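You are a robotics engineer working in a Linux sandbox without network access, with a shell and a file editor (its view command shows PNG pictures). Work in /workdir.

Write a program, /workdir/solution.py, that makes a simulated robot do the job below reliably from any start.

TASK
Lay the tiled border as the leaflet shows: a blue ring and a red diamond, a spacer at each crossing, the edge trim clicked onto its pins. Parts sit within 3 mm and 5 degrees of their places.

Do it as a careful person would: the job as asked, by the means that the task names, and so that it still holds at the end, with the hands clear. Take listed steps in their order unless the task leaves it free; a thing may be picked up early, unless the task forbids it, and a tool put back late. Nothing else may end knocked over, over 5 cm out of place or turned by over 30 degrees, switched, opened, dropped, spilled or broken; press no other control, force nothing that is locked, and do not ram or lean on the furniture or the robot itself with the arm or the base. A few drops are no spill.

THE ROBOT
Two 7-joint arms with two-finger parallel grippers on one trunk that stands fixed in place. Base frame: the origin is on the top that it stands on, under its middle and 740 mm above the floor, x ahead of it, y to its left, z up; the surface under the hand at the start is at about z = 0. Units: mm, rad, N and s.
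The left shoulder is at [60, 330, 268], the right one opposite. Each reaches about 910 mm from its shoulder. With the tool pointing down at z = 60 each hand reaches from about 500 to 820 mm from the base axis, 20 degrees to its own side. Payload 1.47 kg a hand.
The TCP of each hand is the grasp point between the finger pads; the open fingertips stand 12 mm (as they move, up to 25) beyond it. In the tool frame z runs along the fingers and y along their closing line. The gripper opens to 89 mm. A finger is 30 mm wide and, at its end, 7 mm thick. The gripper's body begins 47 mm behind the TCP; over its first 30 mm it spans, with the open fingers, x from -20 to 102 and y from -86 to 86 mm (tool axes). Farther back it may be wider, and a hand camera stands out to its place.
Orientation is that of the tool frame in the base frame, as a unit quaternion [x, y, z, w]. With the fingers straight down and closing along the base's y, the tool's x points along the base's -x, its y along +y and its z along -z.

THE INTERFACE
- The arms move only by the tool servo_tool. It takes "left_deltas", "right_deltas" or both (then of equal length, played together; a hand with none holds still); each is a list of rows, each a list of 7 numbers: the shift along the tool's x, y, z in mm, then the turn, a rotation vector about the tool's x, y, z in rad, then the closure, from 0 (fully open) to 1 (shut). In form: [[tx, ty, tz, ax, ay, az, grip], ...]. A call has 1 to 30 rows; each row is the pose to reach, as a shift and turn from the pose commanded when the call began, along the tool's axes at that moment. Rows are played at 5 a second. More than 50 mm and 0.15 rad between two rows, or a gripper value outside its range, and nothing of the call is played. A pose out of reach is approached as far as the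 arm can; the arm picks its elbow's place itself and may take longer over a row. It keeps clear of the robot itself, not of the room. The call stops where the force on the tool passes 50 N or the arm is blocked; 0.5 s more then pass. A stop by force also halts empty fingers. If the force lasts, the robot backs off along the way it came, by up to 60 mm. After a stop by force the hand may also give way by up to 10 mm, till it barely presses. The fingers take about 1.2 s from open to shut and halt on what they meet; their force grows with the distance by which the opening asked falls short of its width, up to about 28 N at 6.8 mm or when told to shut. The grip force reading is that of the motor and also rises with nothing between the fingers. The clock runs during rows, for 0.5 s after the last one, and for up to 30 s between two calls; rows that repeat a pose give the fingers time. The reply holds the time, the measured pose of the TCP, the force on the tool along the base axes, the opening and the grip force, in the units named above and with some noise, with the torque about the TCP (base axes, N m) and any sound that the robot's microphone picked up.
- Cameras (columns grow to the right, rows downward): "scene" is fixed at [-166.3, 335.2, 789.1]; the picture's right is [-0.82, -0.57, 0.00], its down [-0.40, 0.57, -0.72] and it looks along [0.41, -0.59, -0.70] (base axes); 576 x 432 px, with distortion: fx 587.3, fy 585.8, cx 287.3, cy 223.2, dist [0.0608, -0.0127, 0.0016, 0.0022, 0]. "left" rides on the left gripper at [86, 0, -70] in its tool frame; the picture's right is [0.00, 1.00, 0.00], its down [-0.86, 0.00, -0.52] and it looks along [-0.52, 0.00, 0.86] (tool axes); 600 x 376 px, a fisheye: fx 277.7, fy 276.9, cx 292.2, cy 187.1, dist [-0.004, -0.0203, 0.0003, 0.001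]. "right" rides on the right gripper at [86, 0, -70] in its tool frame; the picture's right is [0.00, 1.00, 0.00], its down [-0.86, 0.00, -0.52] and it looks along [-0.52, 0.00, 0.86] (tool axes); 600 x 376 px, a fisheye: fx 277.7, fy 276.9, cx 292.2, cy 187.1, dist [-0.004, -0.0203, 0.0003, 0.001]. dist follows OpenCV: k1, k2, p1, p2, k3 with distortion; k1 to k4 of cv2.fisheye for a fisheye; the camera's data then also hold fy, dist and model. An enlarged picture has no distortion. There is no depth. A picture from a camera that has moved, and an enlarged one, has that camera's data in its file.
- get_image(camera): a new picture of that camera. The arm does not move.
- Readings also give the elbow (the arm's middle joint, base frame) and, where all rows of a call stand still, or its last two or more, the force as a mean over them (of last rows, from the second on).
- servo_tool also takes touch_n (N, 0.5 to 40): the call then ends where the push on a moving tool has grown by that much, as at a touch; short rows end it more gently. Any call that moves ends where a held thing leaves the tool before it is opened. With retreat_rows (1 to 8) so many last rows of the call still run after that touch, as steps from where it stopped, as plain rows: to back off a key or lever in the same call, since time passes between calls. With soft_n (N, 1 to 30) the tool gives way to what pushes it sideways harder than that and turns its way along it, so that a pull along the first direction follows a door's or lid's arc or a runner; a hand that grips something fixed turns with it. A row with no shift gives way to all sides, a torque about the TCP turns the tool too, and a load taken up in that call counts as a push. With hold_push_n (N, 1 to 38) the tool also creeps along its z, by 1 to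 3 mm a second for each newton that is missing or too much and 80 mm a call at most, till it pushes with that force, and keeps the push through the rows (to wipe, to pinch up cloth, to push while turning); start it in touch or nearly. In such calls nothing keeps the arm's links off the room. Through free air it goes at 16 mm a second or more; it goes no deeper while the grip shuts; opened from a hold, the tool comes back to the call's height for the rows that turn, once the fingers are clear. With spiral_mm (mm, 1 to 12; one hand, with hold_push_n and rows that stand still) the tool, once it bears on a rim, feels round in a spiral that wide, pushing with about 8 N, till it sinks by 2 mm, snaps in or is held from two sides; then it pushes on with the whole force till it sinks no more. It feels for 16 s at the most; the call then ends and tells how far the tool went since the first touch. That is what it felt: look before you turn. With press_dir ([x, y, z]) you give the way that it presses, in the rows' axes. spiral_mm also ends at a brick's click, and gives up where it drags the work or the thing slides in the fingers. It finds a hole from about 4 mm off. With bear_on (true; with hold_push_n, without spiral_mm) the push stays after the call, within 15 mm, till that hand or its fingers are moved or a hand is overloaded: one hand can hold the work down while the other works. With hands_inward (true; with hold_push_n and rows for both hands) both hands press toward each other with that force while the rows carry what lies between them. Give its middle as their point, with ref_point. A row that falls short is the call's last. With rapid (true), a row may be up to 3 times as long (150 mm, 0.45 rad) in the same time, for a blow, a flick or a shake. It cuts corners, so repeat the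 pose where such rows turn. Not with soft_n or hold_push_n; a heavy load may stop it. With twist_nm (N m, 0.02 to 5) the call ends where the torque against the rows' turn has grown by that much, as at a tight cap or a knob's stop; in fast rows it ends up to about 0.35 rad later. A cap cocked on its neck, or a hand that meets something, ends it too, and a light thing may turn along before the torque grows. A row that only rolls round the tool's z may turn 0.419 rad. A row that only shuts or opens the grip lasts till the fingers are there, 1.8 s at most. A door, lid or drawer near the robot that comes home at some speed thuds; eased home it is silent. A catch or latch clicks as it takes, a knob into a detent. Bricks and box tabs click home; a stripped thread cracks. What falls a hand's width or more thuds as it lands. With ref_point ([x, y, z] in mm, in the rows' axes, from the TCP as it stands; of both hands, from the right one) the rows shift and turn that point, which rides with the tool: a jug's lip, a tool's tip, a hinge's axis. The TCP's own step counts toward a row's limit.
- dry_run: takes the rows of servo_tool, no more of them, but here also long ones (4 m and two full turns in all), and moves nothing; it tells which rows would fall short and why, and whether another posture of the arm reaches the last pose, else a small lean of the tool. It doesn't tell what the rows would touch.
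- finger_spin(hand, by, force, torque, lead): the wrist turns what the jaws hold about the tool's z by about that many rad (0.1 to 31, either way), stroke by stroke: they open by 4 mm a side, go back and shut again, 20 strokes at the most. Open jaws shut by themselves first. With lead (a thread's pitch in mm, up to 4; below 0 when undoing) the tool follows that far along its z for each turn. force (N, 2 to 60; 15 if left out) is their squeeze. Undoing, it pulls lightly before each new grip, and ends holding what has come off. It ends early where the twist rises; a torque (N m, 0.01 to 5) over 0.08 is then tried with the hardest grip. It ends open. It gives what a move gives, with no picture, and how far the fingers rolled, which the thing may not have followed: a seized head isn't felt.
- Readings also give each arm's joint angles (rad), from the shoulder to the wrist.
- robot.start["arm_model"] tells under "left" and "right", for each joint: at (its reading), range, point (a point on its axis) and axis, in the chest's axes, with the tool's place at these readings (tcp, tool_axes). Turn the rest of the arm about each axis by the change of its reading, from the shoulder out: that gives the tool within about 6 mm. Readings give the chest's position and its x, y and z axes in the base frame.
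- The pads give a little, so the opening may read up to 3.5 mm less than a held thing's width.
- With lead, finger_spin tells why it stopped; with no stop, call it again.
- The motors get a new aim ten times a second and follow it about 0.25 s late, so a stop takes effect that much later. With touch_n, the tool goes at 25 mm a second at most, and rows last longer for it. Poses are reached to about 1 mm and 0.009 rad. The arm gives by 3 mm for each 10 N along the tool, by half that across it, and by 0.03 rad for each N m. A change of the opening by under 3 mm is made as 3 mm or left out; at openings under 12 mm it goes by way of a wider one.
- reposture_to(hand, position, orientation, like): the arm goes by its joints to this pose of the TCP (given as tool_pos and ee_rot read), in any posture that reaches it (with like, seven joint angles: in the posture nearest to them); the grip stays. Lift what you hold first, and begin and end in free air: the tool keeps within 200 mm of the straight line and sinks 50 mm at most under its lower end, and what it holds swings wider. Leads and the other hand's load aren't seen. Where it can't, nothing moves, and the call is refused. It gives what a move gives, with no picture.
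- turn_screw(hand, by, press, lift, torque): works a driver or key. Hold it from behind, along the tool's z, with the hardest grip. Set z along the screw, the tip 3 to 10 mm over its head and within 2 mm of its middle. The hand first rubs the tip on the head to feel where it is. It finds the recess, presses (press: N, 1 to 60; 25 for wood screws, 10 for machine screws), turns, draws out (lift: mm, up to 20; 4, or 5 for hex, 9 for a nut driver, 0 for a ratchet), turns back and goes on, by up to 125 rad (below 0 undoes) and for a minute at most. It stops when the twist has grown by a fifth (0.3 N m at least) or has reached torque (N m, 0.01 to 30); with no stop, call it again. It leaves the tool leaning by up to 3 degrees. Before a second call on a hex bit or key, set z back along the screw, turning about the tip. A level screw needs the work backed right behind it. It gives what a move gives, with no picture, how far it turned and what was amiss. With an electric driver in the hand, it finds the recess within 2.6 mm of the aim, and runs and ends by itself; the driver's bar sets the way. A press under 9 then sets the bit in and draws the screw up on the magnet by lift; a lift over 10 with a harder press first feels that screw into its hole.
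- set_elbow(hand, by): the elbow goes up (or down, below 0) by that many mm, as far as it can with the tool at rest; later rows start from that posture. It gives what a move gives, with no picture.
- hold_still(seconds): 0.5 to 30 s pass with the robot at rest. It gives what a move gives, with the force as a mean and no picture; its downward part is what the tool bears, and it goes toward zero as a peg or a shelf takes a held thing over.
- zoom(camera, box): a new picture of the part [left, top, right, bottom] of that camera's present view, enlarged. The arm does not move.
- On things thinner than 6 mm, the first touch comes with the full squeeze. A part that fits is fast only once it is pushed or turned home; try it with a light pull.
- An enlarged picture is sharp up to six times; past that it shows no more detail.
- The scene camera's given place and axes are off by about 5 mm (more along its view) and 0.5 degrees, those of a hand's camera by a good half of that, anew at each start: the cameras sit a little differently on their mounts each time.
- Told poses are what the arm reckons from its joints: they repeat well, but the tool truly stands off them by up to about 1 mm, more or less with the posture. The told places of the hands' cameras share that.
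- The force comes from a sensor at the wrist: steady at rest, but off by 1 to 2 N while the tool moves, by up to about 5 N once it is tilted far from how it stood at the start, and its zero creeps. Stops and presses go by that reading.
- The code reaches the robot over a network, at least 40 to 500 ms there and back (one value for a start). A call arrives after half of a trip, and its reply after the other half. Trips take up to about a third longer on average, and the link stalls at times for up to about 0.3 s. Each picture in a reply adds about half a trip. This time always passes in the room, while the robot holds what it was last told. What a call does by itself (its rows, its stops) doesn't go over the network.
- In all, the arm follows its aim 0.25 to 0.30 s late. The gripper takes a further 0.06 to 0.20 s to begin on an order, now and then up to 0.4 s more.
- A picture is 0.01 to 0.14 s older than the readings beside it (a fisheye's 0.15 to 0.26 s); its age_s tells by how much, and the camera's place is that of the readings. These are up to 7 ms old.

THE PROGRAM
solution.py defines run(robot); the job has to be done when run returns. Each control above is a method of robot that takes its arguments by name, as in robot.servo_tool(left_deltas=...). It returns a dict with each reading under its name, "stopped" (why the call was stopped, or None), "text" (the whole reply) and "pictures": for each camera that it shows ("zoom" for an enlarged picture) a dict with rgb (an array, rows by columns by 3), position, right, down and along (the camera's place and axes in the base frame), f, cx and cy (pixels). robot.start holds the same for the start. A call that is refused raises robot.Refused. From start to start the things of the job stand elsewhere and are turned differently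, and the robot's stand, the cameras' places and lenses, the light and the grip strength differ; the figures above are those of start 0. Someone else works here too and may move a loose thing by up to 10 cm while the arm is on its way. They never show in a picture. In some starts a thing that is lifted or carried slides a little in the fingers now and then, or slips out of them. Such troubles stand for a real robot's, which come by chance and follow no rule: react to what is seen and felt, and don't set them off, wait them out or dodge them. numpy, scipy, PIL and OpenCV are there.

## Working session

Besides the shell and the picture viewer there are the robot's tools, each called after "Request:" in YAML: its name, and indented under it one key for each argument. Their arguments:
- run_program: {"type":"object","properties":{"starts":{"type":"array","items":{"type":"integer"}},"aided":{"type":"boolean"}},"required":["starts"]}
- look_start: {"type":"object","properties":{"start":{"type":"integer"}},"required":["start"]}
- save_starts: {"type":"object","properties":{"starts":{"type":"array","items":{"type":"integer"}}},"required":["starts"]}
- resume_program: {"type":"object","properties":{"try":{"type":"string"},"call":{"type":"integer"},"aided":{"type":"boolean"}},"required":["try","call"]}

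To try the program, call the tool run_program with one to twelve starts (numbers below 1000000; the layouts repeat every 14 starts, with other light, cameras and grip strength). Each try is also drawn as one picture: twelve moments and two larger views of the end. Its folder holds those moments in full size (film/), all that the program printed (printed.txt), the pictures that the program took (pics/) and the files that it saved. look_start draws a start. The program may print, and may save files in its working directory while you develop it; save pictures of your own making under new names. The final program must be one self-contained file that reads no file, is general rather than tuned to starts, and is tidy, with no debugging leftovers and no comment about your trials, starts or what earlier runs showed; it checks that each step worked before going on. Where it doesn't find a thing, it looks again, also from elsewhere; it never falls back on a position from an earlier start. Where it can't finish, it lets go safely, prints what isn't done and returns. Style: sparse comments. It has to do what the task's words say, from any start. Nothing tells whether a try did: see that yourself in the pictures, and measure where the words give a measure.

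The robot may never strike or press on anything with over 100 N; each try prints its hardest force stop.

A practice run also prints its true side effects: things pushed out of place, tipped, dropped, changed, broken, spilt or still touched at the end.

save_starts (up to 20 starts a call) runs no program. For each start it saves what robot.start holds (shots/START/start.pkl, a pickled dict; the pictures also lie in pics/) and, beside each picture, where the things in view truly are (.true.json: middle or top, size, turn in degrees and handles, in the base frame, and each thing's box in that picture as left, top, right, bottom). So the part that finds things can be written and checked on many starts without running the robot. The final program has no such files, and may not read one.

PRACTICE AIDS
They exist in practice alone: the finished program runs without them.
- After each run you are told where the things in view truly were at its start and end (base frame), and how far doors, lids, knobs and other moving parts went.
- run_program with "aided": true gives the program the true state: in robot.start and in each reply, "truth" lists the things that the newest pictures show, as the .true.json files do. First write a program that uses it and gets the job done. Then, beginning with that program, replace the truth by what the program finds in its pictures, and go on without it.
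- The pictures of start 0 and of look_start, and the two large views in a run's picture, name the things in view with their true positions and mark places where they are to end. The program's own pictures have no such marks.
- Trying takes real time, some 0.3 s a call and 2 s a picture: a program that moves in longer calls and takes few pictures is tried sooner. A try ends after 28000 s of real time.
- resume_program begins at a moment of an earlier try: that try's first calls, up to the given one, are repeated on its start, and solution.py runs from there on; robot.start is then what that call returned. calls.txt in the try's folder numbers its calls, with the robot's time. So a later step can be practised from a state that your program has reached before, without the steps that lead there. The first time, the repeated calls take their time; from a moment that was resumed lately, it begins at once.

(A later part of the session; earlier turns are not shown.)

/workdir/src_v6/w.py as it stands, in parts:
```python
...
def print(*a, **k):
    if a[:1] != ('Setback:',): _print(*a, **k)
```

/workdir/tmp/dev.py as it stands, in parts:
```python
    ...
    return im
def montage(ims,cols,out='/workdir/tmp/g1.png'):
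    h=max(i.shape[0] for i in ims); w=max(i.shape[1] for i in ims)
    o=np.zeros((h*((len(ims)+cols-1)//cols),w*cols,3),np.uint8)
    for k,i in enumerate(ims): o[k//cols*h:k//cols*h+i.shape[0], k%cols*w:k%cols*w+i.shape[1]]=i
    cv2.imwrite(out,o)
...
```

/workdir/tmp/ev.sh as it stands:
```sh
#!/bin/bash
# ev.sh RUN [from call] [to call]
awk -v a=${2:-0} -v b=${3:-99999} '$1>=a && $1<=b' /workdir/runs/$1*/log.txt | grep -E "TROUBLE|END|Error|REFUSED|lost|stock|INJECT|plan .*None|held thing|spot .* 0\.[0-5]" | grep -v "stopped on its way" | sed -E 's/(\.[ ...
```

```bash
cd /workdir && python3 - <<'EOF'
L=[l.split() for l in open('runs/043_start76/calls.txt')]
out=[];last=0
for n,t,_,name in L:
    t=float(t); s={'servo_tool':'s','zoom':'Z','get_image':'I','dry_run':'d','set_elbow':'e','reposture_to':'R'}[name]
    out.append(f'\n{n} Z' if s=='Z' else s+(f'{t-last:.1f}' if s=='s' else '')); last=t
print(' '.join(out))
EOF
tmp/ev.sh 044_start76; tmp/ev.sh 044_start80; grep -B3 "grip missed" runs/044_start{76,80}/log.txt | cut -c1-150
```

```text
s3.2 s2.0 I s3.0 I s3.4 I s3.4 I s2.2 
11 Z s3.3 
13 Z s3.3 
15 Z s4.7 R s1.5 I s2.3 I s3.3 I s3.4 I s1.4 
27 Z s3.3 
29 Z s3.4 
31 Z d d d s3.3 
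36 Z d s1.7 s1.9 s1.9 s1.2 s4.1 
43 Z s1.6 s2.4 
46 Z s1.8 s1.7 s1.4 
50 Z d d d s2.7 e 
56 Z d s1.7 s1.9 s1.9 s1.3 s4.7 
63 Z s1.6 s2.4 
66 Z s1.7 s1.7 s1.7 s1.4 s1.5 
72 Z d d d s4.7 s4.5 
78 Z d s1.7 s1.9 s2.2 s1.9 s2.1 d s1.5 
87 Z d s4.6 s2.1 
91 Z d d d s4.6 s1.4 
97 Z d s1.6 s1.9 s1.9 s1.3 s4.7 s2.0 
105 Z s1.5 s2.4 
108 Z s1.8 s1.7 s1.7 s1.7 s1.4 s1.5 
115 Z d d d s4.6 s2.7 
121 Z d s1.7 s1.9 s1.7 s1.2 s4.7 s3.1 
129 Z s1.6 s2.5 
132 Z s1.8 s1.7 s1.7 s1.6 s1.5 s1.5 
139 Z d d d s2.8 
144 Z d s1.6 s1.9 s1.9 s1.2 s3.7 
151 Z s1.5 s2.5 
154 Z s1.8 s1.4 s1.5 
158 Z d d d s4.1 
163 Z d s1.7 s1.8 s1.7 s1.3 s4.7 s4.6 s2.7 
172 Z s1.7 s2.4 s1.4 s1.1 s1.3 s1.7 s1.6 d s2.5 
182 Z d s4.5 
185 Z d d d s1.5 
190 Z d s1.7 s2.0 s1.9 s1.1 s2.3 s1.1 s2.9 s1.7 s1.3 d s3.7 
203 Z d s4.7 s1.5 
207 Z d d d s3.7 
212 Z d s1.7 s1.9 s1.9 s1.2 s2.3 
219 Z s1.5 s2.4 
222 Z s1.8 s1.5 s1.5 
226 Z d d d s3.4 
231 Z d s1.6 s1.9 s1.9 s1.3 s4.6 s2.7 
239 Z s1.6 s2.5 
242 Z s1.8 s1.7 s1.4 s1.5 s1.1 
248 Z s1.8 s1.5 s2.7 s1.5 
253 Z d d d s4.7 
258 Z d s1.7 s1.8 s1.7 s1.3 s1.8 s1.1 s2.9 s1.7 s1.3 d d d s1.7 
273 Z d s1.7 s2.4 s2.2 s1.3 s4.6 s1.1 
281 Z s1.6 s2.4 
284 Z s1.8 s1.7 s1.5 
288 Z s1.8 s1.4 s2.7 s1.5 
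293 Z d d d s4.5 
298 Z d d d s1.5 
303 Z d s1.6 s1.9 s1.9 s1.3 s3.3 
310 Z d s1.4 s1.7 s1.7 s1.6 s1.7 s3.1 s1.4 s1.5 
320 Z d d d s3.1 
325 Z d d d s1.7 s1.1 
331 Z d s1.7 s1.8 s1.9 s1.3 s3.1 
338 Z d s1.6 s1.7 s1.7 s1.6 s1.7 s2.8 s1.4 s1.5 s1.1 
349 Z d d d s2.3 
354 Z d d d s1.3 
359 Z d s1.7 s1.9 s1.8 s1.3 s2.5 
366 Z d s1.5 s1.6 s1.7 s1.7 s1.6 s3.2 s1.5 s1.5 
376 Z d d d s4.4 e I d s1.6 s1.9 s1.9 s1.3 s2.2 s1.1 s3.0 s1.7 s1.3 d d d s1.9 I d s1.6 s1.9 s1.9 s1.3 s2.4 
404 Z s1.6 s1.5 s1.0 s1.7 s1.7 s1.6 s1.8 s1.9 s1.5 s1.2 d s1.5 
417 Z s1.6 s2.4 s2.2 s1.9 s1.5 s1.1 d s1.5 
426 Z d s4.7 s1.4 
430 Z d s2.7 e
 31 stock b(308,-15) r(286,-100) b(384,-144) r(425,-21) b(404,-629) r(303,-533) r(412,-524) b(101,-460) s(152,-124) s(184,-80) s(218,-145) t(160,-285)
 98 spot red [302.2 -532.4 16.0 y-36.4 l0.0] 1.0 moved 0.5
199 plan right blue [100.6 -460.0 16.0 y-142.6 l0.0] pick [105.4 -466.3 29.8 y127.3 l20.1] -> None [150.0 -500.9 16.0 y-142.6 l0.0]
209 cut right [155.1 -507.5 61.3 y127.3 l20.3] aim [154.8 -507.2 61.8 y127.3 l20.1] [-0.1, 0.0, -0.1] 
218 lost blue top 16 [143.9 -502.6 16.6 y-156.3 l0.8] 1.0
224 spot blue [144.0 -502.5 16.0 y-156.4 l0.0] 1.0 moved 0.1
228 TROUBLE the grip missed 
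236 lost blue top 16 [86.4 -459.9 15.9 y-159.0 l0.2] 1.0
238 plan right blue [86.4 -459.9 16.0 y-159.0 l0.0] pick [89.2 -467.3 29.8 y111.0 l20.1] -> None [150.0 -500.9 16.0 y-136.0 l0.0]
286 spot spacer [152.5 -124.9 25.5 y16.2 l0.0] 1.0 moved 0.3
313 spot spacer [183.9 -81.0 25.5 y24.0 l0.0] 1.0 moved 0.1
336 spot spacer [218.5 -146.1 25.5 y13.7 l0.0] 1.0 moved 0.1
355 plan right trim [159.8 -285.2 16.0 y-8.0 l0.0] pick [161.4 -273.9 32.2 y-98.0 l26.9] -> None [180.0 -176.1 16.0 y-8.0 l0.0]
418 END sim [572.2] real 679 cpu 17 {'servo_tool': (255, 573), 'get_image': (10, 8), 'zoom': (67, 50), 'reposture_to': (1, 3), 'dry_run': (82, 26), 'set_elbow': (3, 4)}
 31 stock r(307,-11) r(299,-455) b(376,-50) r(413,50) r(396,-470) b(201,-517) b(186,-441) b(294,94) s(106,-121) s(136,-16) s(224,14) t(157,-266)
149 spot red [413.5 47.3 16.0 y-79.3 l0.0] 0.5 moved 2.3
177 spot red [395.5 -470.1 16.0 y91.7 l0.0] 0.9 moved 0.5
202 plan right blue [185.7 -441.1 16.0 y175.8 l0.0] pick [190.2 -441.4 28.6 y175.8 l11.5] -> None [240.0 -441.9 16.0 y175.8 l0.0]
209 TROUBLE the grip missed 
217 lost blue top 16 [119.4 -459.8 16.6 y173.5 l0.6] 1.0
219 plan right blue [119.4 -459.8 16.0 y173.5 l0.0] pick [127.2 -460.6 29.8 y173.5 l20.1] -> None [150.0 -500.9 16.0 y173.5 l0.0]
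271 spot spacer [104.0 -120.8 25.5 y31.3 l0.0] 1.0 moved 0.4
294 spot spacer [135.1 -15.6 25.5 y-22.7 l0.0] 1.0 moved 0.5
322 spot spacer [221.5 15.1 25.5 y31.1 l0.0] 1.0 moved 0.2
336 plan right trim [156.5 -265.9 16.0 y0.2 l0.0] pick [156.4 -232.3 31.7 y-89.7 l20.1] -> None [150.0 -205.7 16.0 y0.2 l0.0]
391 END sim [538.9] real 639 cpu 16 {'servo_tool': (236, 535), 'get_image': (10, 8), 'zoom': (60, 46), 'set_elbow': (4, 5), 'dry_run': (80, 24), 'reposture_to': (1, 3)}
runs/044_start76/log.txt-220 plan right blue [143.99 -502.66 16.00 y-156.36 l0.0] pick [143.99 -502.66 33.14 y113.64 l0.0] -> (1, 2) [267.96 -304.42 2
runs/044_start76/log.txt-224   spot blue [144.00 -502.57 16.00 y-156.43 l0.0] 1.00 moved 0.1
runs/044_start76/log.txt-228   grip 0.0 20.5
runs/044_start76/log.txt:228 TROUBLE the grip missed 
--
runs/044_start80/log.txt-202 plan right blue [185.70 -441.12 16.00 y175.85 l0.0] pick [190.29 -441.46 28.66 y175.85 l11.5] -> None [240.00 -441.90 16.
runs/044_start80/log.txt-205   spot blue [184.62 -440.22 16.00 y175.63 l0.0] 0.96 moved 1.4
runs/044_start80/log.txt-209   grip 0.0 22.7
runs/044_start80/log.txt:209 TROUBLE the grip missed 
```

```bash
cd /workdir && ls runs/043_start76/pics | grep png | tr '\n' ' ' | cut -c1-900; echo; cat > tmp/fp.py <<'EOF'
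# fp.py RUN n n ...: pictures of a run's pics folder (by file order number) -> tmp/g1.png
import sys,glob,cv2,numpy as np
run=sys.argv[1]; ims=[]
for a in sys.argv[2:]:
    f=sorted(glob.glob(f'/workdir/runs/{run}/pics/{int(a):03d}_*.png'))[0]
    im=cv2.imread(f); k=450/max(im.shape); im=cv2.resize(im,None,fx=k,fy=k,interpolation=cv2.INTER_AREA); cv2.putText(im,a,(5,20),0,.7,(255,255,255),2); ims.append(im)
cols=3; o=np.zeros((450*((len(ims)+cols-1)//cols),450*cols,3),np.uint8)
for k,i in enumerate(ims): o[k//cols*450:k//cols*450+i.shape[0],k%cols*450:k%cols*450+i.shape[1]]=i
cv2.imwrite('/workdir/tmp/g1.png',o)
EOF
grep -n -E "zoom|get_image" runs/043_start76/calls.txt | awk '{print NR":"$1}' | sed -E 's/:[0-9]+:/:/' | tr '\n' ' '
```

```text
000_left.png 000_right.png 000_scene.png 004_left.png 006_left.png 009_left.png 011_left.png 014_zoom.png 016_zoom.png 019_zoom.png 024_right.png 026_right.png 029_right.png 031_right.png 033_zoom.png 036_zoom.png 039_zoom.png 045_zoom.png 054_zoom.png 058_zoom.png 063_zoom.png 070_zoom.png 079_zoom.png 082_zoom.png 090_zoom.png 097_zoom.png 107_zoom.png 112_zoom.png 119_zoom.png 128_zoom.png 132_zoom.png 140_zoom.png 147_zoom.png 156_zoom.png 159_zoom.png 167_zoom.png 172_zoom.png 180_zoom.png 184_zoom.png 188_zoom.png 193_zoom.png 204_zoom.png 215_zoom.png 218_zoom.png 223_zoom.png 237_zoom.png 242_zoom.png 247_zoom.png 254_zoom.png 258_zoom.png 262_zoom.png 267_zoom.png 276_zoom.png 279_zoom.png 286_zoom.png 291_zoom.png 296_zoom.png 312_zoom.png 321_zoom.png 324_zoom.png 328_zoom.png 334_zoom.png 339_zoom.png 344_zoom.png 351_zoom.png 362_zoom.png 367_zoom.png 373_zoom.png 381_zoom.p

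1:3 2:5 3:7 4:9 5:11 6:13 7:15 8:19 9:21 10:23 11:25 12:27 13:29 14:31 15:36 16:43 17:46 18:50 19:56 20:63 21:66 22:72 23:78 24:87 25:91 26:97 27:105 28:108 29:115 30:121 31:129 32:132 33:139 34:144 35:151 36:154 37:158 38:163 39:172 40:182 41:185 42:190 43:203 44:207 45:212 46:219 47:222 48:226 49:231 50:239 51:242 52:248 53:253 54:258 55:273 56:281 57:284 58:288 59:293 60:298 61:303 62:310 63:320 64:325 65:331 66:338 67:349 68:354 69:359 70:366 71:376 72:382 73:397 74:404 75:417 76:426 77:430 
```

```bash
cd /workdir && sed -i 's#f=sorted(glob.glob(.*#calls=[l.split()[0] for l in open(f"/workdir/runs/{run}/calls.txt") if "zoom" in l or "get_image" in l]; f=sorted(glob.glob(f"/workdir/runs/{run}/pics/*.png"))[3+calls.index(a)]#' tmp/fp.py && python3 tmp/fp.py 043_start76 163 172 182 185 190 207
```

```text
(no output)
```

View /workdir/tmp/g1.png

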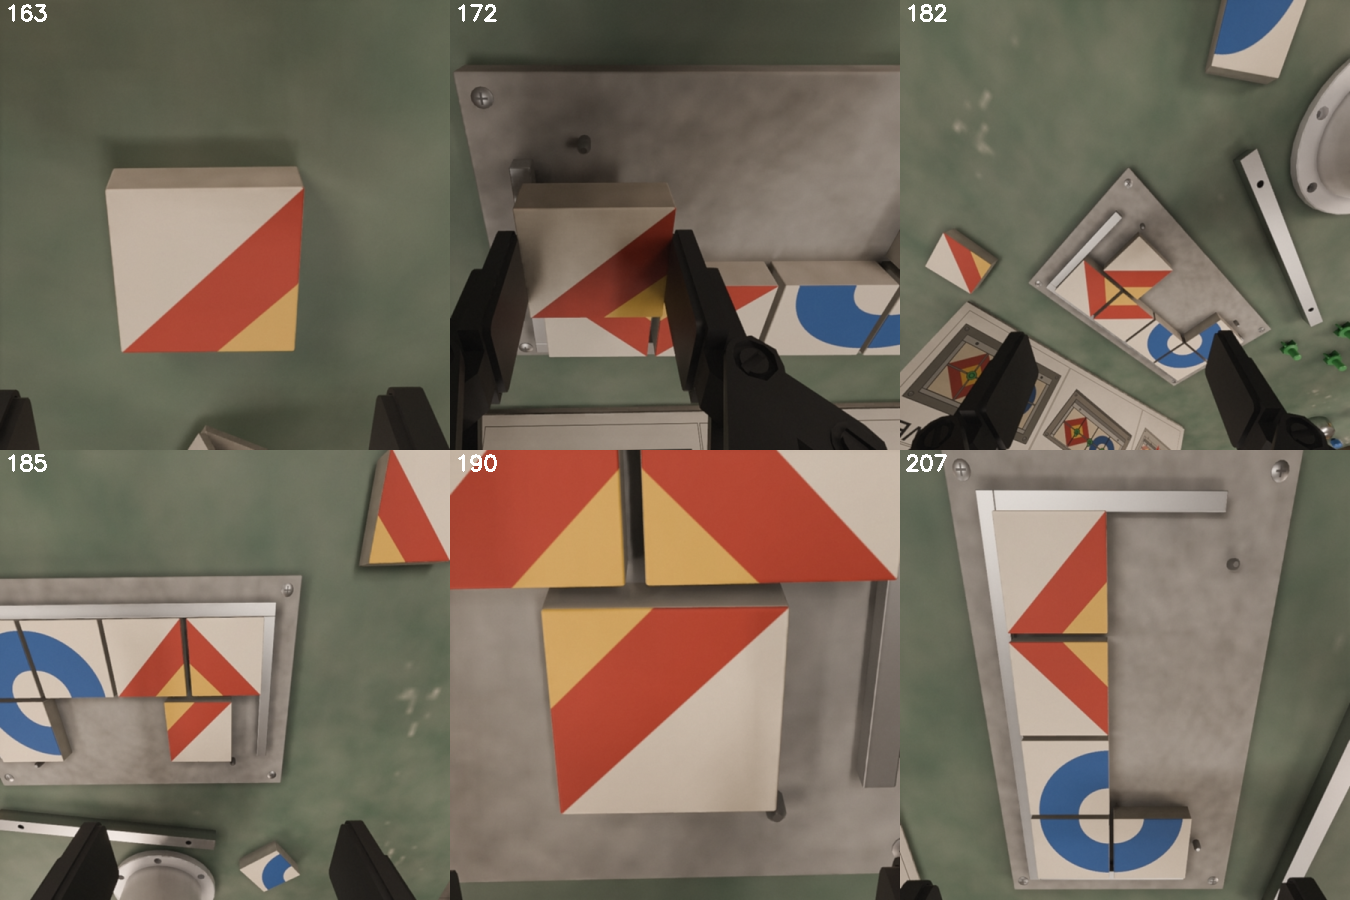

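```bash
cd /workdir && cat > tmp/seq.py <<'EOF'
import sys
L=[l.split() for l in open(f'/workdir/runs/{sys.argv[1]}/calls.txt')]
a,b=int(sys.argv[2]),int(sys.argv[3]); out=[];last=0
for n,t,_,name in L:
    t=float(t); s={'servo_tool':'s','zoom':'Z','get_image':'I','dry_run':'d','set_elbow':'e','reposture_to':'R'}[name]
    if a<=int(n)<=b: out.append(f'| {n}{s}' if s in 'ZI' else s+(f'{t-last:.1f}' if s=='s' else ''))
    last=t
print(' '.join(out))
EOF
python3 tmp/seq.py 043_start75 235 430
```

```text
| 235Z d d d s4.6 s4.6 s1.0 | 242Z d s1.6 s1.0 s1.9 s1.8 s1.2 s4.6 s4.6 s2.4 | 252Z d s1.4 s3.3 s1.6 s1.5 | 258Z d d d d d d d d d d d d d d d d d d d d d d d d d s3.6 e d d d s3.6 | 290Z d s3.6 d d d s3.6 e | 298Z d s1.6 s1.8 s1.8 s1.2 s2.8 | 305Z s1.6 s3.5 s1.4 s1.4 | 310Z d d d s3.5 | 315Z d d d s1.3 | 320Z d s1.6 s1.8 s1.8 s1.3 s2.2 | 327Z s1.6 s1.6 s1.6 s1.6 s1.7 s1.9 s1.4 | 335Z s1.5 s1.6 s1.7 s1.6 s1.6 s2.0 s1.7 s1.4 | 344Z s1.6 s1.6 s1.6 s1.7 s1.6 s1.8 s1.6 s1.4 | 353Z s1.5 s2.0 s1.6 s1.4 | 358Z s1.5 s1.6 s2.1 s1.8 s1.4 | 364Z s1.5 s1.6 s1.7 s1.8 s1.6 s1.4 | 371Z s1.6 s2.0 s1.8 s1.4 s1.2 d s1.0 s1.8 s1.1 s3.1 s1.6 s2.0 d s1.4 | 386Z d s4.4 | 389Z d s3.2 s1.0 d s3.3 | 395Z d s4.6 s1.4 | 399Z d s1.8 s1.4 | 403Z s1.7 s1.6 s2.0 s1.4 | 408Z s1.7 s1.4 s2.0 s1.4 | 413Z d d d s4.5 | 418Z d s1.6 s1.8 s1.8 s1.2 s2.3 | 425Z s1.6 s1.6 s1.6 s1.6 s3.2
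```

```bash
cd /workdir && python3 tmp/fp.py 043_start75 327 344 371 399 403 425
```

```text
(no output)
```

View /workdir/tmp/g1.png

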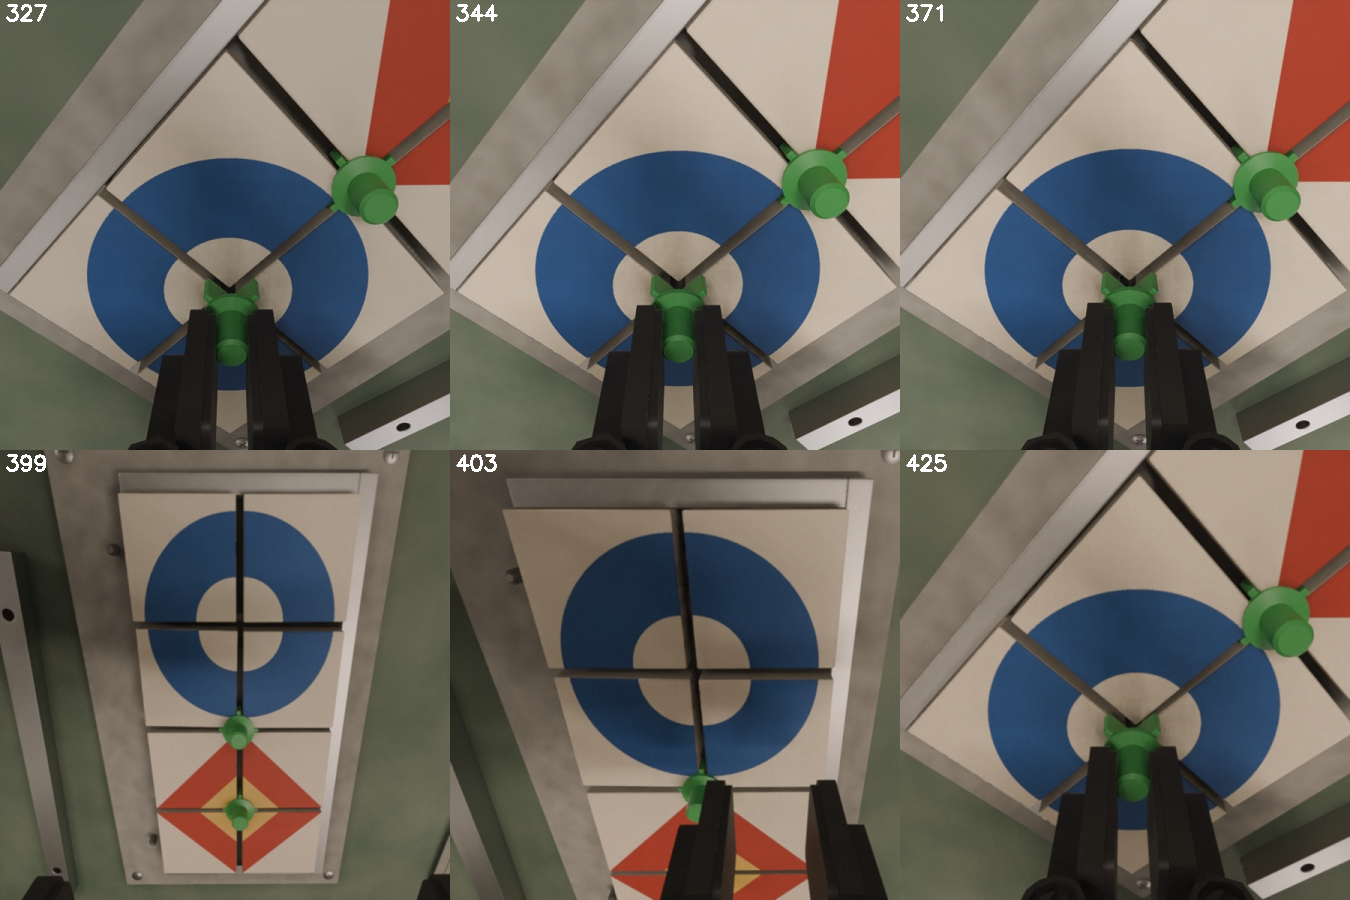

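Request:
run_program:
  starts: [82,83,84,85,86,87,88,89,90,91,96,97]

```text
start 82: the program ran to its end; ended at 690 s after 408 calls; force stops 0; side effects: none; picture: runs/045_start82/film.png
truly, at the start (base frame, mm): blue cement tile middle [390.0, -140.0, 8.0], turned 5.0 degrees; blue cement tile middle [191.0, -633.0, 8.0], turned -123.0 degrees; blue cement tile middle [272.0, -13.0, 8.0], turned 101.0 degrees; blue cement tile middle [173.0, -526.0, 8.0], turned 168.0 degrees; red cement tile middle [397.0, -497.0, 8.0], turned 102.0 degrees; red cement tile middle [317.0, -93.0, 8.0], turned -166.0 degrees; red cement tile middle [294.0, -522.0, 8.0], turned -10.0 degrees; red cement tile middle [410.0, -35.0, 8.0], turned -112.0 degrees; green cross spacer middle [88.0, -229.0, 13.0], turned -86.0 degrees; green cross spacer middle [211.0, -171.0, 13.0], turned -66.0 degrees; green cross spacer middle [255.0, -76.0, 13.0], turned -85.0 degrees; front edge trim middle [156.0, -315.0, 8.0], turned -82.0 degrees; red handwheel middle [360.0, 130.0, 11.0], turned -90.0 degrees; chrome cover dome middle [275.0, 90.0, 12.0], turned -90.0 degrees; leaflet middle [555.0, -344.0, 133.0], turned -85.0 degrees; brass bonnet middle [190.0, 105.0, 29.0], turned -90.0 degrees
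truly, at the end (base frame, mm): blue cement tile middle [278.0, -304.0, 20.0], turned 0.0 degrees; blue cement tile middle [332.0, -304.0, 20.0], turned 90.0 degrees; blue cement tile middle [332.0, -250.0, 20.0], turned -180.0 degrees; blue cement tile middle [278.0, -251.0, 20.0], turned -90.0 degrees; red cement tile middle [278.0, -357.0, 20.0], turned -90.0 degrees; red cement tile middle [279.0, -410.0, 20.0], turned 0.0 degrees; red cement tile middle [332.0, -357.0, 20.0], turned -180.0 degrees; red cement tile middle [332.0, -410.0, 20.0], turned 90.0 degrees; green cross spacer middle [306.0, -331.0, 32.0], turned -90.0 degrees; green cross spacer middle [305.0, -278.0, 32.0], turned -90.0 degrees; green cross spacer middle [306.0, -384.0, 32.0], turned -90.0 degrees; front edge trim middle [246.0, -330.0, 20.0], turned -90.0 degrees; blue index button middle [270.0, 175.0, 7.0], turned -90.0 degrees; red handwheel middle [360.0, 130.0, 11.0], turned -90.0 degrees; chrome cover dome middle [275.0, 90.0, 12.0], turned -90.0 degrees; brown union nut middle [175.0, 330.0, 12.0], turned -90.0 degrees
The border is laid.

start 83: the program ran to its end; ended at 531 s after 400 calls; force stops 0; side effects: none; picture: runs/045_start83/film.png
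truly, at the start (base frame, mm): blue cement tile middle [423.0, -94.0, 8.0], turned -1.0 degrees; blue cement tile middle [262.0, -581.0, 8.0], turned -88.0 degrees; blue cement tile middle [327.0, 23.0, 8.0], turned 82.0 degrees; blue cement tile middle [195.0, -476.0, 8.0], turned -170.0 degrees; red cement tile middle [436.0, -477.0, 8.0], turned 99.0 degrees; red cement tile middle [344.0, -82.0, 8.0], turned -162.0 degrees; red cement tile middle [346.0, -509.0, 8.0], turned 16.0 degrees; red cement tile middle [472.0, 17.0, 8.0], turned -107.0 degrees; green cross spacer middle [208.0, -119.0, 13.0], turned -70.0 degrees; green cross spacer middle [206.0, -40.0, 13.0], turned -75.0 degrees; green cross spacer middle [154.0, -11.0, 13.0], turned -41.0 degrees; front edge trim middle [179.0, -264.0, 8.0], turned -91.0 degrees; leaflet middle [600.0, -250.0, 133.0], turned -96.0 degrees; chrome cover dome middle [325.0, 140.0, 12.0], turned -90.0 degrees; red handwheel middle [410.0, 180.0, 11.0], turned -90.0 degrees; brass bonnet middle [240.0, 155.0, 29.0], turned -90.0 degrees
truly, at the end (base frame, mm): blue cement tile middle [382.0, -254.0, 20.0], turned 90.0 degrees; blue cement tile middle [382.0, -200.0, 20.0], turned -179.0 degrees; blue cement tile middle [329.0, -200.0, 20.0], turned -90.0 degrees; blue cement tile middle [329.0, -253.0, 20.0], turned 0.0 degrees; red cement tile middle [382.0, -307.0, 20.0], turned -180.0 degrees; red cement tile middle [382.0, -360.0, 20.0], turned 90.0 degrees; red cement tile middle [329.0, -307.0, 20.0], turned -90.0 degrees; red cement tile middle [329.0, -360.0, 20.0], turned 0.0 degrees; green cross spacer middle [356.0, -227.0, 32.0], turned -90.0 degrees; green cross spacer middle [356.0, -280.0, 32.0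], turned -90.0 degrees; green cross spacer middle [356.0, -333.0, 32.0], turned -90.0 degrees; front edge trim middle [296.0, -280.0, 20.0], turned -90.0 degrees; blue index button middle [320.0, 225.0, 7.0], turned -90.0 degrees; chrome cover dome middle [325.0, 140.0, 12.0], turned -90.0 degrees; brass bonnet middle [240.0, 155.0, 29.0], turned -90.0 degrees; red handwheel middle [410.0, 180.0, 11.0], turned -90.0 degrees
Setback: the grip missed
The border is laid.

start 84: the program ran to its end; ended at 598 s after 460 calls; force stops 0; side effects: none; picture: runs/045_start84/film.png
truly, at the start (base frame, mm): blue cement tile middle [381.0, -54.0, 8.0], turned -10.0 degrees; blue cement tile middle [215.0, -500.0, 8.0], turned -68.0 degrees; blue cement tile middle [271.0, 63.0, 8.0], turned 74.0 degrees; blue cement tile middle [194.0, -414.0, 8.0], turned -179.0 degrees; red cement tile middle [402.0, -422.0, 8.0], turned 85.0 degrees; red cement tile middle [289.0, -38.0, 8.0], turned 157.0 degrees; red cement tile middle [285.0, -420.0, 8.0], turned -2.0 degrees; red cement tile middle [383.0, 71.0, 8.0], turned -107.0 degrees; green cross spacer middle [143.0, -113.0, 13.0], turned -90.0 degrees; green cross spacer middle [117.0, -57.0, 13.0], turned -96.0 degrees; green cross spacer middle [215.0, -47.0, 13.0], turned -63.0 degrees; front edge trim middle [189.0, -198.0, 8.0], turned -94.0 degrees; leaflet middle [562.0, -228.0, 133.0], turned -92.0 degrees; chrome cover dome middle [275.0, 190.0, 12.0], turned -90.0 degrees; red handwheel middle [360.0, 230.0, 11.0], turned -90.0 degrees
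truly, at the end (base frame, mm): blue cement tile middle [332.0, -150.0, 20.0], turned -180.0 degrees; blue cement tile middle [332.0, -203.0, 20.0], turned 90.0 degrees; blue cement tile middle [279.0, -150.0, 20.0], turned -90.0 degrees; blue cement tile middle [279.0, -203.0, 20.0], turned 0.0 degrees; red cement tile middle [279.0, -257.0, 20.0], turned -90.0 degrees; red cement tile middle [280.0, -310.0, 20.0], turned 0.0 degrees; red cement tile middle [332.0, -257.0, 20.0], turned 180.0 degrees; red cement tile middle [332.0, -310.0, 20.0], turned 90.0 degrees; green cross spacer middle [306.0, -230.0, 32.0], turned -90.0 degrees; green cross spacer middle [306.0, -284.0, 32.0], turned -90.0 degrees; green cross spacer middle [306.0, -176.0, 32.0], turned -91.0 degrees; front edge trim middle [246.0, -230.0, 20.0], turned -90.0 degrees; chrome cover dome middle [275.0, 190.0, 12.0], turned -90.0 degrees; brass bonnet middle [190.0, 205.0, 29.0], turned -90.0 degrees
Setback: a tile does not go down
Setback: a red part has left its place
The border is laid.

start 85: the program ran to its end; ended at 627 s after 394 calls; force stops 0; side effects: none; picture: runs/045_start85/film.png
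truly, at the start (base frame, mm): blue cement tile middle [373.0, -44.0, 8.0], turned 1.0 degrees; blue cement tile middle [370.0, -543.0, 8.0], turned -89.0 degrees; blue cement tile middle [288.0, 73.0, 8.0], turned 82.0 degrees; blue cement tile middle [219.0, -443.0, 8.0], turned -177.0 degrees; red cement tile middle [373.0, -466.0, 8.0], turned 86.0 degrees; red cement tile middle [266.0, -6.0, 8.0], turned 176.0 degrees; red cement tile middle [294.0, -430.0, 8.0], turned 1.0 degrees; red cement tile middle [385.0, 53.0, 8.0], turned -94.0 degrees; green cross spacer middle [202.0, -70.0, 13.0], turned -54.0 degrees; green cross spacer middle [107.0, -22.0, 13.0], turned -75.0 degrees; green cross spacer middle [143.0, 91.0, 13.0], turned -64.0 degrees; front edge trim middle [196.0, -228.0, 8.0], turned -90.0 degrees; leaflet middle [533.0, -273.0, 133.0], turned -91.0 degrees; chrome cover dome middle [275.0, 190.0, 12.0], turned -90.0 degrees; red handwheel middle [360.0, 230.0, 11.0], turned -90.0 degrees; brass bonnet middle [190.0, 205.0, 29.0], turned -90.0 degrees
truly, at the end (base frame, mm): blue cement tile middle [279.0, -150.0, 20.0], turned -90.0 degrees; blue cement tile middle [332.0, -203.0, 20.0], turned 90.0 degrees; blue cement tile middle [332.0, -150.0, 20.0], turned 180.0 degrees; blue cement tile middle [279.0, -203.0, 20.0], turned 0.0 degrees; red cement tile middle [279.0, -257.0, 20.0], turned -90.0 degrees; red cement tile middle [332.0, -310.0, 20.0], turned 90.0 degrees; red cement tile middle [279.0, -310.0, 20.0], turned 0.0 degrees; red cement tile middle [332.0, -257.0, 20.0], turned 180.0 degrees; green cross spacer middle [305.0, -176.0, 32.0], turned -90.0 degrees; green cross spacer middle [306.0, -284.0, 32.0], turned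 -90.0 degrees; green cross spacer middle [306.0, -231.0, 32.0], turned -90.0 degrees; front edge trim middle [246.0, -230.0, 20.0], turned -90.0 degrees; chrome cover dome middle [275.0, 190.0, 12.0], turned -90.0 degrees; blue index button middle [270.0, 275.0, 7.0], turned -90.0 degrees
Setback: the right arm was stopped on its way
The border is laid.

start 86: the program ran to its end; ended at 631 s after 450 calls; force stops 0; side effects: none; picture: runs/045_start86/film.png
truly, at the start (base frame, mm): blue cement tile middle [378.0, -57.0, 8.0], turned 2.0 degrees; blue cement tile middle [316.0, -514.0, 8.0], turned -85.0 degrees; blue cement tile middle [273.0, 37.0, 8.0], turned 99.0 degrees; blue cement tile middle [220.0, -417.0, 8.0], turned -151.0 degrees; red cement tile middle [405.0, -435.0, 8.0], turned 101.0 degrees; red cement tile middle [290.0, -48.0, 8.0], turned 172.0 degrees; red cement tile middle [298.0, -432.0, 8.0], turned 4.0 degrees; red cement tile middle [370.0, 91.0, 8.0], turned -105.0 degrees; green cross spacer middle [180.0, -58.0, 13.0], turned -106.0 degrees; green cross spacer middle [110.0, -80.0, 13.0], turned -85.0 degrees; green cross spacer middle [205.0, 109.0, 13.0], turned -76.0 degrees; front edge trim middle [166.0, -216.0, 8.0], turned -87.0 degrees; leaflet middle [551.0, -165.0, 133.0], turned -84.0 degrees; red handwheel middle [360.0, 230.0, 11.0], turned -90.0 degrees; chrome cover dome middle [275.0, 190.0, 12.0], turned -90.0 degrees; brass bonnet middle [190.0, 205.0, 29.0], turned -90.0 degrees
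truly, at the end (base frame, mm): blue cement tile middle [332.0, -150.0, 20.0], turned 180.0 degrees; blue cement tile middle [279.0, -150.0, 20.0], turned -90.0 degrees; blue cement tile middle [332.0, -204.0, 20.0], turned 90.0 degrees; blue cement tile middle [279.0, -204.0, 20.0], turned 0.0 degrees; red cement tile middle [280.0, -310.0, 20.0], turned 1.0 degrees; red cement tile middle [332.0, -310.0, 20.0], turned 90.0 degrees; red cement tile middle [332.0, -257.0, 20.0], turned -180.0 degrees; red cement tile middle [279.0, -257.0, 20.0], turned -89.0 degrees; green cross spacer middle [306.0, -231.0, 32.0], turned 0.0 degrees; green cross spacer middle [306.0, -283.0, 32.0], turned -90.0 degrees; green cross spacer middle [306.0, -178.0, 32.0], turned -90.0 degrees; front edge trim middle [246.0, -230.0, 20.0], turned -90.0 degrees; chrome cover dome middle [275.0, 190.0, 12.0], turned -90.0 degrees; brass bonnet middle [190.0, 205.0, 29.0], turned -90.0 degrees
Setback: the right arm was stopped on its way
Setback: the right arm was stopped on its way
The border is laid.

start 87: the program ran to its end; ended at 656 s after 404 calls; force stops 0; side effects: none; picture: runs/045_start87/film.png
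truly, at the start (base frame, mm): blue cement tile middle [390.0, -40.0, 8.0], turned 3.0 degrees; blue cement tile middle [305.0, -509.0, 8.0], turned -86.0 degrees; blue cement tile middle [314.0, 79.0, 8.0], turned 104.0 degrees; blue cement tile middle [219.0, -467.0, 8.0], turned -179.0 degrees; red cement tile middle [379.0, -453.0, 8.0], turned 73.0 degrees; red cement tile middle [283.0, -1.0, 8.0], turned 176.0 degrees; red cement tile middle [292.0, -410.0, 8.0], turned -7.0 degrees; red cement tile middle [447.0, 53.0, 8.0], turned -59.0 degrees; green cross spacer middle [227.0, -61.0, 13.0], turned -90.0 degrees; green cross spacer middle [159.0, 33.0, 13.0], turned -106.0 degrees; front edge trim middle [169.0, -177.0, 8.0], turned -86.0 degrees; leaflet middle [531.0, -225.0, 133.0], turned -90.0 degrees; red handwheel middle [360.0, 230.0, 11.0], turned -90.0 degrees; chrome cover dome middle [275.0, 190.0, 12.0], turned -90.0 degrees; brass bonnet middle [190.0, 205.0, 29.0], turned -90.0 degrees; blue index button middle [270.0, 275.0, 7.0], turned -90.0 degrees
truly, at the end (base frame, mm): blue cement tile middle [332.0, -204.0, 20.0], turned 90.0 degrees; blue cement tile middle [332.0, -150.0, 20.0], turned 180.0 degrees; blue cement tile middle [278.0, -203.0, 20.0], turned 0.0 degrees; blue cement tile middle [278.0, -150.0, 20.0], turned -90.0 degrees; red cement tile middle [278.0, -310.0, 20.0], turned 0.0 degrees; red cement tile middle [332.0, -310.0, 20.0], turned 90.0 degrees; red cement tile middle [332.0, -257.0, 20.0], turned 180.0 degrees; red cement tile middle [278.0, -257.0, 20.0], turned -90.0 degrees; green cross spacer middle [306.0, -231.0, 32.0], turned -90.0 degrees; green cross spacer middle [305.0, -283.0, 32.0], turned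 -90.0 degrees; green cross spacer middle [306.0, -177.0, 32.0], turned -90.0 degrees; front edge trim middle [246.0, -230.0, 20.0], turned -90.0 degrees; red handwheel middle [360.0, 230.0, 11.0], turned -90.0 degrees; chrome cover dome middle [275.0, 190.0, 12.0], turned -90.0 degrees; brass bonnet middle [190.0, 205.0, 29.0], turned -90.0 degrees; leaflet middle [564.0, 475.0, 133.0], turned -90.0 degrees
The border is laid.

start 88: the program ran to its end; ended at 705 s after 421 calls; force stops 0; side effects: none; picture: runs/045_start88/film.png
truly, at the start (base frame, mm): blue cement tile middle [429.0, -94.0, 8.0], turned 18.0 degrees; blue cement tile middle [413.0, -586.0, 8.0], turned -76.0 degrees; blue cement tile middle [368.0, -16.0, 8.0], turned 89.0 degrees; blue cement tile middle [238.0, -504.0, 8.0], turned -165.0 degrees; red cement tile middle [443.0, -458.0, 8.0], turned 90.0 degrees; red cement tile middle [333.0, -97.0, 8.0], turned -169.0 degrees; red cement tile middle [337.0, -498.0, 8.0], turned -27.0 degrees; red cement tile middle [579.0, -60.0, 8.0], turned -93.0 degrees; green cross spacer middle [262.0, -119.0, 13.0], turned -68.0 degrees; green cross spacer middle [184.0, -106.0, 13.0], turned -54.0 degrees; green cross spacer middle [155.0, -6.0, 13.0], turned -50.0 degrees; front edge trim middle [178.0, -249.0, 8.0], turned -80.0 degrees; leaflet middle [601.0, -320.0, 133.0], turned -95.0 degrees; chrome cover dome middle [325.0, 140.0, 12.0], turned -90.0 degrees; red handwheel middle [410.0, 180.0, 11.0], turned -90.0 degrees; brass bonnet middle [240.0, 155.0, 29.0], turned -90.0 degrees
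truly, at the end (base frame, mm): blue cement tile middle [329.0, -200.0, 20.0], turned -90.0 degrees; blue cement tile middle [329.0, -254.0, 20.0], turned 0.0 degrees; blue cement tile middle [382.0, -200.0, 20.0], turned -179.0 degrees; blue cement tile middle [382.0, -254.0, 20.0], turned 90.0 degrees; red cement tile middle [330.0, -307.0, 20.0], turned -90.0 degrees; red cement tile middle [382.0, -307.0, 20.0], turned -180.0 degrees; red cement tile middle [382.0, -360.0, 20.0], turned 90.0 degrees; red cement tile middle [330.0, -360.0, 20.0], turned 1.0 degrees; green cross spacer middle [356.0, -227.0, 32.0], turned 0.0 degrees; green cross spacer middle [356.0, -281.0, 32.0], turned -90.0 degrees; green cross spacer middle [356.0, -334.0, 32.0], turned -90.0 degrees; front edge trim middle [296.0, -280.0, 20.0], turned -90.0 degrees; blue index button middle [320.0, 225.0, 7.0], turned -90.0 degrees; chrome cover dome middle [325.0, 140.0, 12.0], turned -90.0 degrees; brass bonnet middle [240.0, 155.0, 29.0], turned -90.0 degrees; red handwheel middle [410.0, 180.0, 11.0], turned -90.0 degrees
Setback: the grip missed
The border is laid.

start 89: the program ran to its end; ended at 522 s after 406 calls; force stops 0; side effects: none; picture: runs/045_start89/film.png
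truly, at the start (base frame, mm): blue cement tile middle [379.0, -25.0, 8.0], turned -8.0 degrees; blue cement tile middle [227.0, -496.0, 8.0], turned -103.0 degrees; blue cement tile middle [289.0, 92.0, 8.0], turned 70.0 degrees; blue cement tile middle [176.0, -417.0, 8.0], turned 164.0 degrees; red cement tile middle [380.0, -421.0, 8.0], turned 88.0 degrees; red cement tile middle [278.0, -26.0, 8.0], turned 164.0 degrees; red cement tile middle [282.0, -409.0, 8.0], turned -14.0 degrees; red cement tile middle [396.0, 49.0, 8.0], turned -91.0 degrees; green cross spacer middle [192.0, -96.0, 13.0], turned -101.0 degrees; green cross spacer middle [137.0, -52.0, 13.0], turned -69.0 degrees; green cross spacer middle [109.0, 23.0, 13.0], turned -92.0 degrees; front edge trim middle [180.0, -258.0, 8.0], turned -95.0 degrees; leaflet middle [560.0, -195.0, 133.0], turned -93.0 degrees; red handwheel middle [360.0, 230.0, 11.0], turned -90.0 degrees; chrome cover dome middle [275.0, 190.0, 12.0], turned -90.0 degrees; brass bonnet middle [190.0, 205.0, 29.0], turned -90.0 degrees
truly, at the end (base frame, mm): blue cement tile middle [332.0, -150.0, 20.0], turned -180.0 degrees; blue cement tile middle [332.0, -204.0, 20.0], turned 90.0 degrees; blue cement tile middle [278.0, -150.0, 20.0], turned -90.0 degrees; blue cement tile middle [279.0, -204.0, 20.0], turned 0.0 degrees; red cement tile middle [278.0, -257.0, 20.0], turned -90.0 degrees; red cement tile middle [332.0, -310.0, 20.0], turned 90.0 degrees; red cement tile middle [279.0, -310.0, 20.0], turned 0.0 degrees; red cement tile middle [332.0, -257.0, 20.0], turned -180.0 degrees; green cross spacer middle [305.0, -177.0, 32.0], turned -90.0 degrees; green cross spacer middle [306.0, -230.0, 32.0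], turned -90.0 degrees; green cross spacer middle [306.0, -283.0, 32.0], turned -92.0 degrees; front edge trim middle [246.0, -230.0, 20.0], turned -90.0 degrees; red handwheel middle [360.0, 230.0, 11.0], turned -90.0 degrees; chrome cover dome middle [275.0, 190.0, 12.0], turned -90.0 degrees; brass bonnet middle [190.0, 205.0, 29.0], turned -90.0 degrees
Setback: the grip missed
The border is laid.

start 90: the program ran to its end; ended at 605 s after 389 calls; force stops 0; side effects: none; picture: runs/045_start90/film.png
truly, at the start (base frame, mm): blue cement tile middle [384.0, -143.0, 8.0], turned -5.0 degrees; blue cement tile middle [404.0, -630.0, 8.0], turned -63.0 degrees; blue cement tile middle [307.0, -14.0, 8.0], turned 78.0 degrees; blue cement tile middle [100.0, -458.0, 8.0], turned -143.0 degrees; red cement tile middle [411.0, -524.0, 8.0], turned 91.0 degrees; red cement tile middle [285.0, -100.0, 8.0], turned -149.0 degrees; red cement tile middle [303.0, -532.0, 8.0], turned -37.0 degrees; red cement tile middle [424.0, -20.0, 8.0], turned -61.0 degrees; green cross spacer middle [219.0, -145.0, 13.0], turned -77.0 degrees; green cross spacer middle [184.0, -79.0, 13.0], turned -66.0 degrees; green cross spacer middle [153.0, -123.0, 13.0], turned -74.0 degrees; front edge trim middle [160.0, -284.0, 8.0], turned -98.0 degrees; red handwheel middle [360.0, 130.0, 11.0], turned -90.0 degrees; chrome cover dome middle [275.0, 90.0, 12.0], turned -90.0 degrees; leaflet middle [552.0, -287.0, 133.0], turned -89.0 degrees; brass bonnet middle [190.0, 105.0, 29.0], turned -90.0 degrees
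truly, at the end (base frame, mm): blue cement tile middle [332.0, -304.0, 20.0], turned 90.0 degrees; blue cement tile middle [279.0, -251.0, 20.0], turned -90.0 degrees; blue cement tile middle [332.0, -250.0, 20.0], turned 180.0 degrees; blue cement tile middle [279.0, -304.0, 20.0], turned 0.0 degrees; red cement tile middle [279.0, -410.0, 20.0], turned 0.0 degrees; red cement tile middle [332.0, -410.0, 20.0], turned 90.0 degrees; red cement tile middle [332.0, -357.0, 20.0], turned -180.0 degrees; red cement tile middle [279.0, -357.0, 20.0], turned -90.0 degrees; green cross spacer middle [306.0, -277.0, 32.0], turned -90.0 degrees; green cross spacer middle [306.0, -330.0, 32.0], turned -89.0 degrees; green cross spacer middle [306.0, -384.0, 32.0], turned -90.0 degrees; front edge trim middle [246.0, -330.0, 20.0], turned -90.0 degrees; blue index button middle [270.0, 175.0, 7.0], turned -90.0 degrees; red handwheel middle [360.0, 130.0, 11.0], turned -90.0 degrees; chrome cover dome middle [275.0, 90.0, 12.0], turned -90.0 degrees; brass jumper middle [175.0, 185.0, 15.0], turned -90.0 degrees
The border is laid.

start 91: the program ran to its end; ended at 510 s after 387 calls; force stops 0; side effects: none; picture: runs/045_start91/film.png
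truly, at the start (base frame, mm): blue cement tile middle [450.0, -77.0, 8.0], turned 10.0 degrees; blue cement tile middle [362.0, -569.0, 8.0], turned -61.0 degrees; blue cement tile middle [333.0, 17.0, 8.0], turned 120.0 degrees; blue cement tile middle [170.0, -449.0, 8.0], turned -176.0 degrees; red cement tile middle [449.0, -503.0, 8.0], turned 87.0 degrees; red cement tile middle [333.0, -100.0, 8.0], turned 170.0 degrees; red cement tile middle [264.0, -465.0, 8.0], turned -26.0 degrees; red cement tile middle [462.0, 26.0, 8.0], turned -101.0 degrees; green cross spacer middle [270.0, -102.0, 13.0], turned -68.0 degrees; green cross spacer middle [192.0, -56.0, 13.0], turned -75.0 degrees; green cross spacer middle [228.0, 22.0, 13.0], turned -79.0 degrees; front edge trim middle [209.0, -248.0, 8.0], turned -85.0 degrees; leaflet middle [602.0, -254.0, 133.0], turned -92.0 degrees; chrome cover dome middle [325.0, 140.0, 12.0], turned -90.0 degrees; red handwheel middle [410.0, 180.0, 11.0], turned -90.0 degrees; brass bonnet middle [240.0, 155.0, 29.0], turned -90.0 degrees
truly, at the end (base frame, mm): blue cement tile middle [329.0, -200.0, 20.0], turned -90.0 degrees; blue cement tile middle [382.0, -253.0, 20.0], turned 90.0 degrees; blue cement tile middle [382.0, -200.0, 20.0], turned -180.0 degrees; blue cement tile middle [330.0, -253.0, 20.0], turned 0.0 degrees; red cement tile middle [328.0, -306.0, 20.0], turned -90.0 degrees; red cement tile middle [329.0, -360.0, 20.0], turned 0.0 degrees; red cement tile middle [382.0, -360.0, 20.0], turned 90.0 degrees; red cement tile middle [382.0, -306.0, 20.0], turned 180.0 degrees; green cross spacer middle [356.0, -226.0, 32.0], turned -90.0 degrees; green cross spacer middle [356.0, -333.0, 32.0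], turned -90.0 degrees; green cross spacer middle [356.0, -279.0, 32.0], turned -90.0 degrees; front edge trim middle [296.0, -280.0, 20.0], turned -90.0 degrees; chrome cover dome middle [325.0, 140.0, 12.0], turned -90.0 degrees; brass bonnet middle [240.0, 155.0, 29.0], turned -90.0 degrees; red handwheel middle [410.0, 180.0, 11.0], turned -90.0 degrees; leaflet middle [614.0, 425.0, 133.0], turned -90.0 degrees
Setback: the grip missed
The border is laid.

start 96: the program ran to its end; ended at 634 s after 382 calls; force stops 0; side effects: none; picture: runs/045_start96/film.png
truly, at the start (base frame, mm): blue cement tile middle [390.0, -140.0, 8.0], turned 5.0 degrees; blue cement tile middle [191.0, -633.0, 8.0], turned -123.0 degrees; blue cement tile middle [272.0, -13.0, 8.0], turned 101.0 degrees; blue cement tile middle [173.0, -526.0, 8.0], turned 168.0 degrees; red cement tile middle [397.0, -497.0, 8.0], turned 102.0 degrees; red cement tile middle [317.0, -93.0, 8.0], turned -166.0 degrees; red cement tile middle [294.0, -522.0, 8.0], turned -10.0 degrees; red cement tile middle [410.0, -35.0, 8.0], turned -112.0 degrees; green cross spacer middle [88.0, -229.0, 13.0], turned -86.0 degrees; green cross spacer middle [211.0, -171.0, 13.0], turned -66.0 degrees; green cross spacer middle [255.0, -76.0, 13.0], turned -85.0 degrees; front edge trim middle [156.0, -315.0, 8.0], turned -82.0 degrees; red handwheel middle [360.0, 130.0, 11.0], turned -90.0 degrees; chrome cover dome middle [275.0, 90.0, 12.0], turned -90.0 degrees; leaflet middle [555.0, -344.0, 133.0], turned -85.0 degrees; blue index button middle [270.0, 175.0, 7.0], turned -90.0 degrees
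truly, at the end (base frame, mm): blue cement tile middle [278.0, -304.0, 20.0], turned 0.0 degrees; blue cement tile middle [332.0, -304.0, 20.0], turned 90.0 degrees; blue cement tile middle [332.0, -250.0, 20.0], turned -180.0 degrees; blue cement tile middle [278.0, -251.0, 20.0], turned -90.0 degrees; red cement tile middle [279.0, -357.0, 20.0], turned -90.0 degrees; red cement tile middle [279.0, -410.0, 20.0], turned 0.0 degrees; red cement tile middle [332.0, -357.0, 20.0], turned 180.0 degrees; red cement tile middle [332.0, -410.0, 20.0], turned 90.0 degrees; green cross spacer middle [305.0, -277.0, 32.0], turned -90.0 degrees; green cross spacer middle [306.0, -331.0, 32.0], turned -90.0 degrees; green cross spacer middle [306.0, -383.0, 32.0], turned -90.0 degrees; front edge trim middle [246.0, -330.0, 20.0], turned -90.0 degrees; blue index button middle [270.0, 175.0, 7.0], turned -90.0 degrees; red handwheel middle [360.0, 130.0, 11.0], turned -90.0 degrees; chrome cover dome middle [275.0, 90.0, 12.0], turned -90.0 degrees; brass jumper middle [175.0, 185.0, 15.0], turned -90.0 degrees
The border is laid.

start 97: the program ran to its end; ended at 598 s after 365 calls; force stops 0; side effects: none; picture: runs/045_start97/film.png
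truly, at the start (base frame, mm): blue cement tile middle [423.0, -94.0, 8.0], turned -1.0 degrees; blue cement tile middle [262.0, -581.0, 8.0], turned -88.0 degrees; blue cement tile middle [327.0, 23.0, 8.0], turned 82.0 degrees; blue cement tile middle [195.0, -476.0, 8.0], turned -170.0 degrees; red cement tile middle [436.0, -477.0, 8.0], turned 99.0 degrees; red cement tile middle [344.0, -82.0, 8.0], turned -162.0 degrees; red cement tile middle [346.0, -509.0, 8.0], turned 16.0 degrees; red cement tile middle [472.0, 17.0, 8.0], turned -107.0 degrees; green cross spacer middle [208.0, -119.0, 13.0], turned -70.0 degrees; green cross spacer middle [206.0, -40.0, 13.0], turned -75.0 degrees; green cross spacer middle [154.0, -11.0, 13.0], turned -41.0 degrees; front edge trim middle [179.0, -264.0, 8.0], turned -91.0 degrees; leaflet middle [600.0, -250.0, 133.0], turned -96.0 degrees; red handwheel middle [410.0, 180.0, 11.0], turned -90.0 degrees; chrome cover dome middle [325.0, 140.0, 12.0], turned -90.0 degrees; brass bonnet middle [240.0, 155.0, 29.0], turned -90.0 degrees
truly, at the end (base frame, mm): blue cement tile middle [382.0, -254.0, 20.0], turned 90.0 degrees; blue cement tile middle [328.0, -200.0, 20.0], turned -90.0 degrees; blue cement tile middle [382.0, -200.0, 20.0], turned -180.0 degrees; blue cement tile middle [328.0, -254.0, 20.0], turned 0.0 degrees; red cement tile middle [382.0, -308.0, 20.0], turned -179.0 degrees; red cement tile middle [382.0, -360.0, 20.0], turned 90.0 degrees; red cement tile middle [328.0, -308.0, 20.0], turned -90.0 degrees; red cement tile middle [329.0, -360.0, 20.0], turned -1.0 degrees; green cross spacer middle [355.0, -227.0, 32.0], turned -91.0 degrees; green cross spacer middle [355.0, -281.0,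 32.0], turned -90.0 degrees; green cross spacer middle [356.0, -334.0, 32.0], turned -90.0 degrees; front edge trim middle [296.0, -280.0, 20.0], turned -90.0 degrees; blue index button middle [320.0, 225.0, 7.0], turned -90.0 degrees; chrome cover dome middle [325.0, 140.0, 12.0], turned -90.0 degrees; brass bonnet middle [240.0, 155.0, 29.0], turned -90.0 degrees; red handwheel middle [410.0, 180.0, 11.0], turned -90.0 degrees
The border is laid.
```

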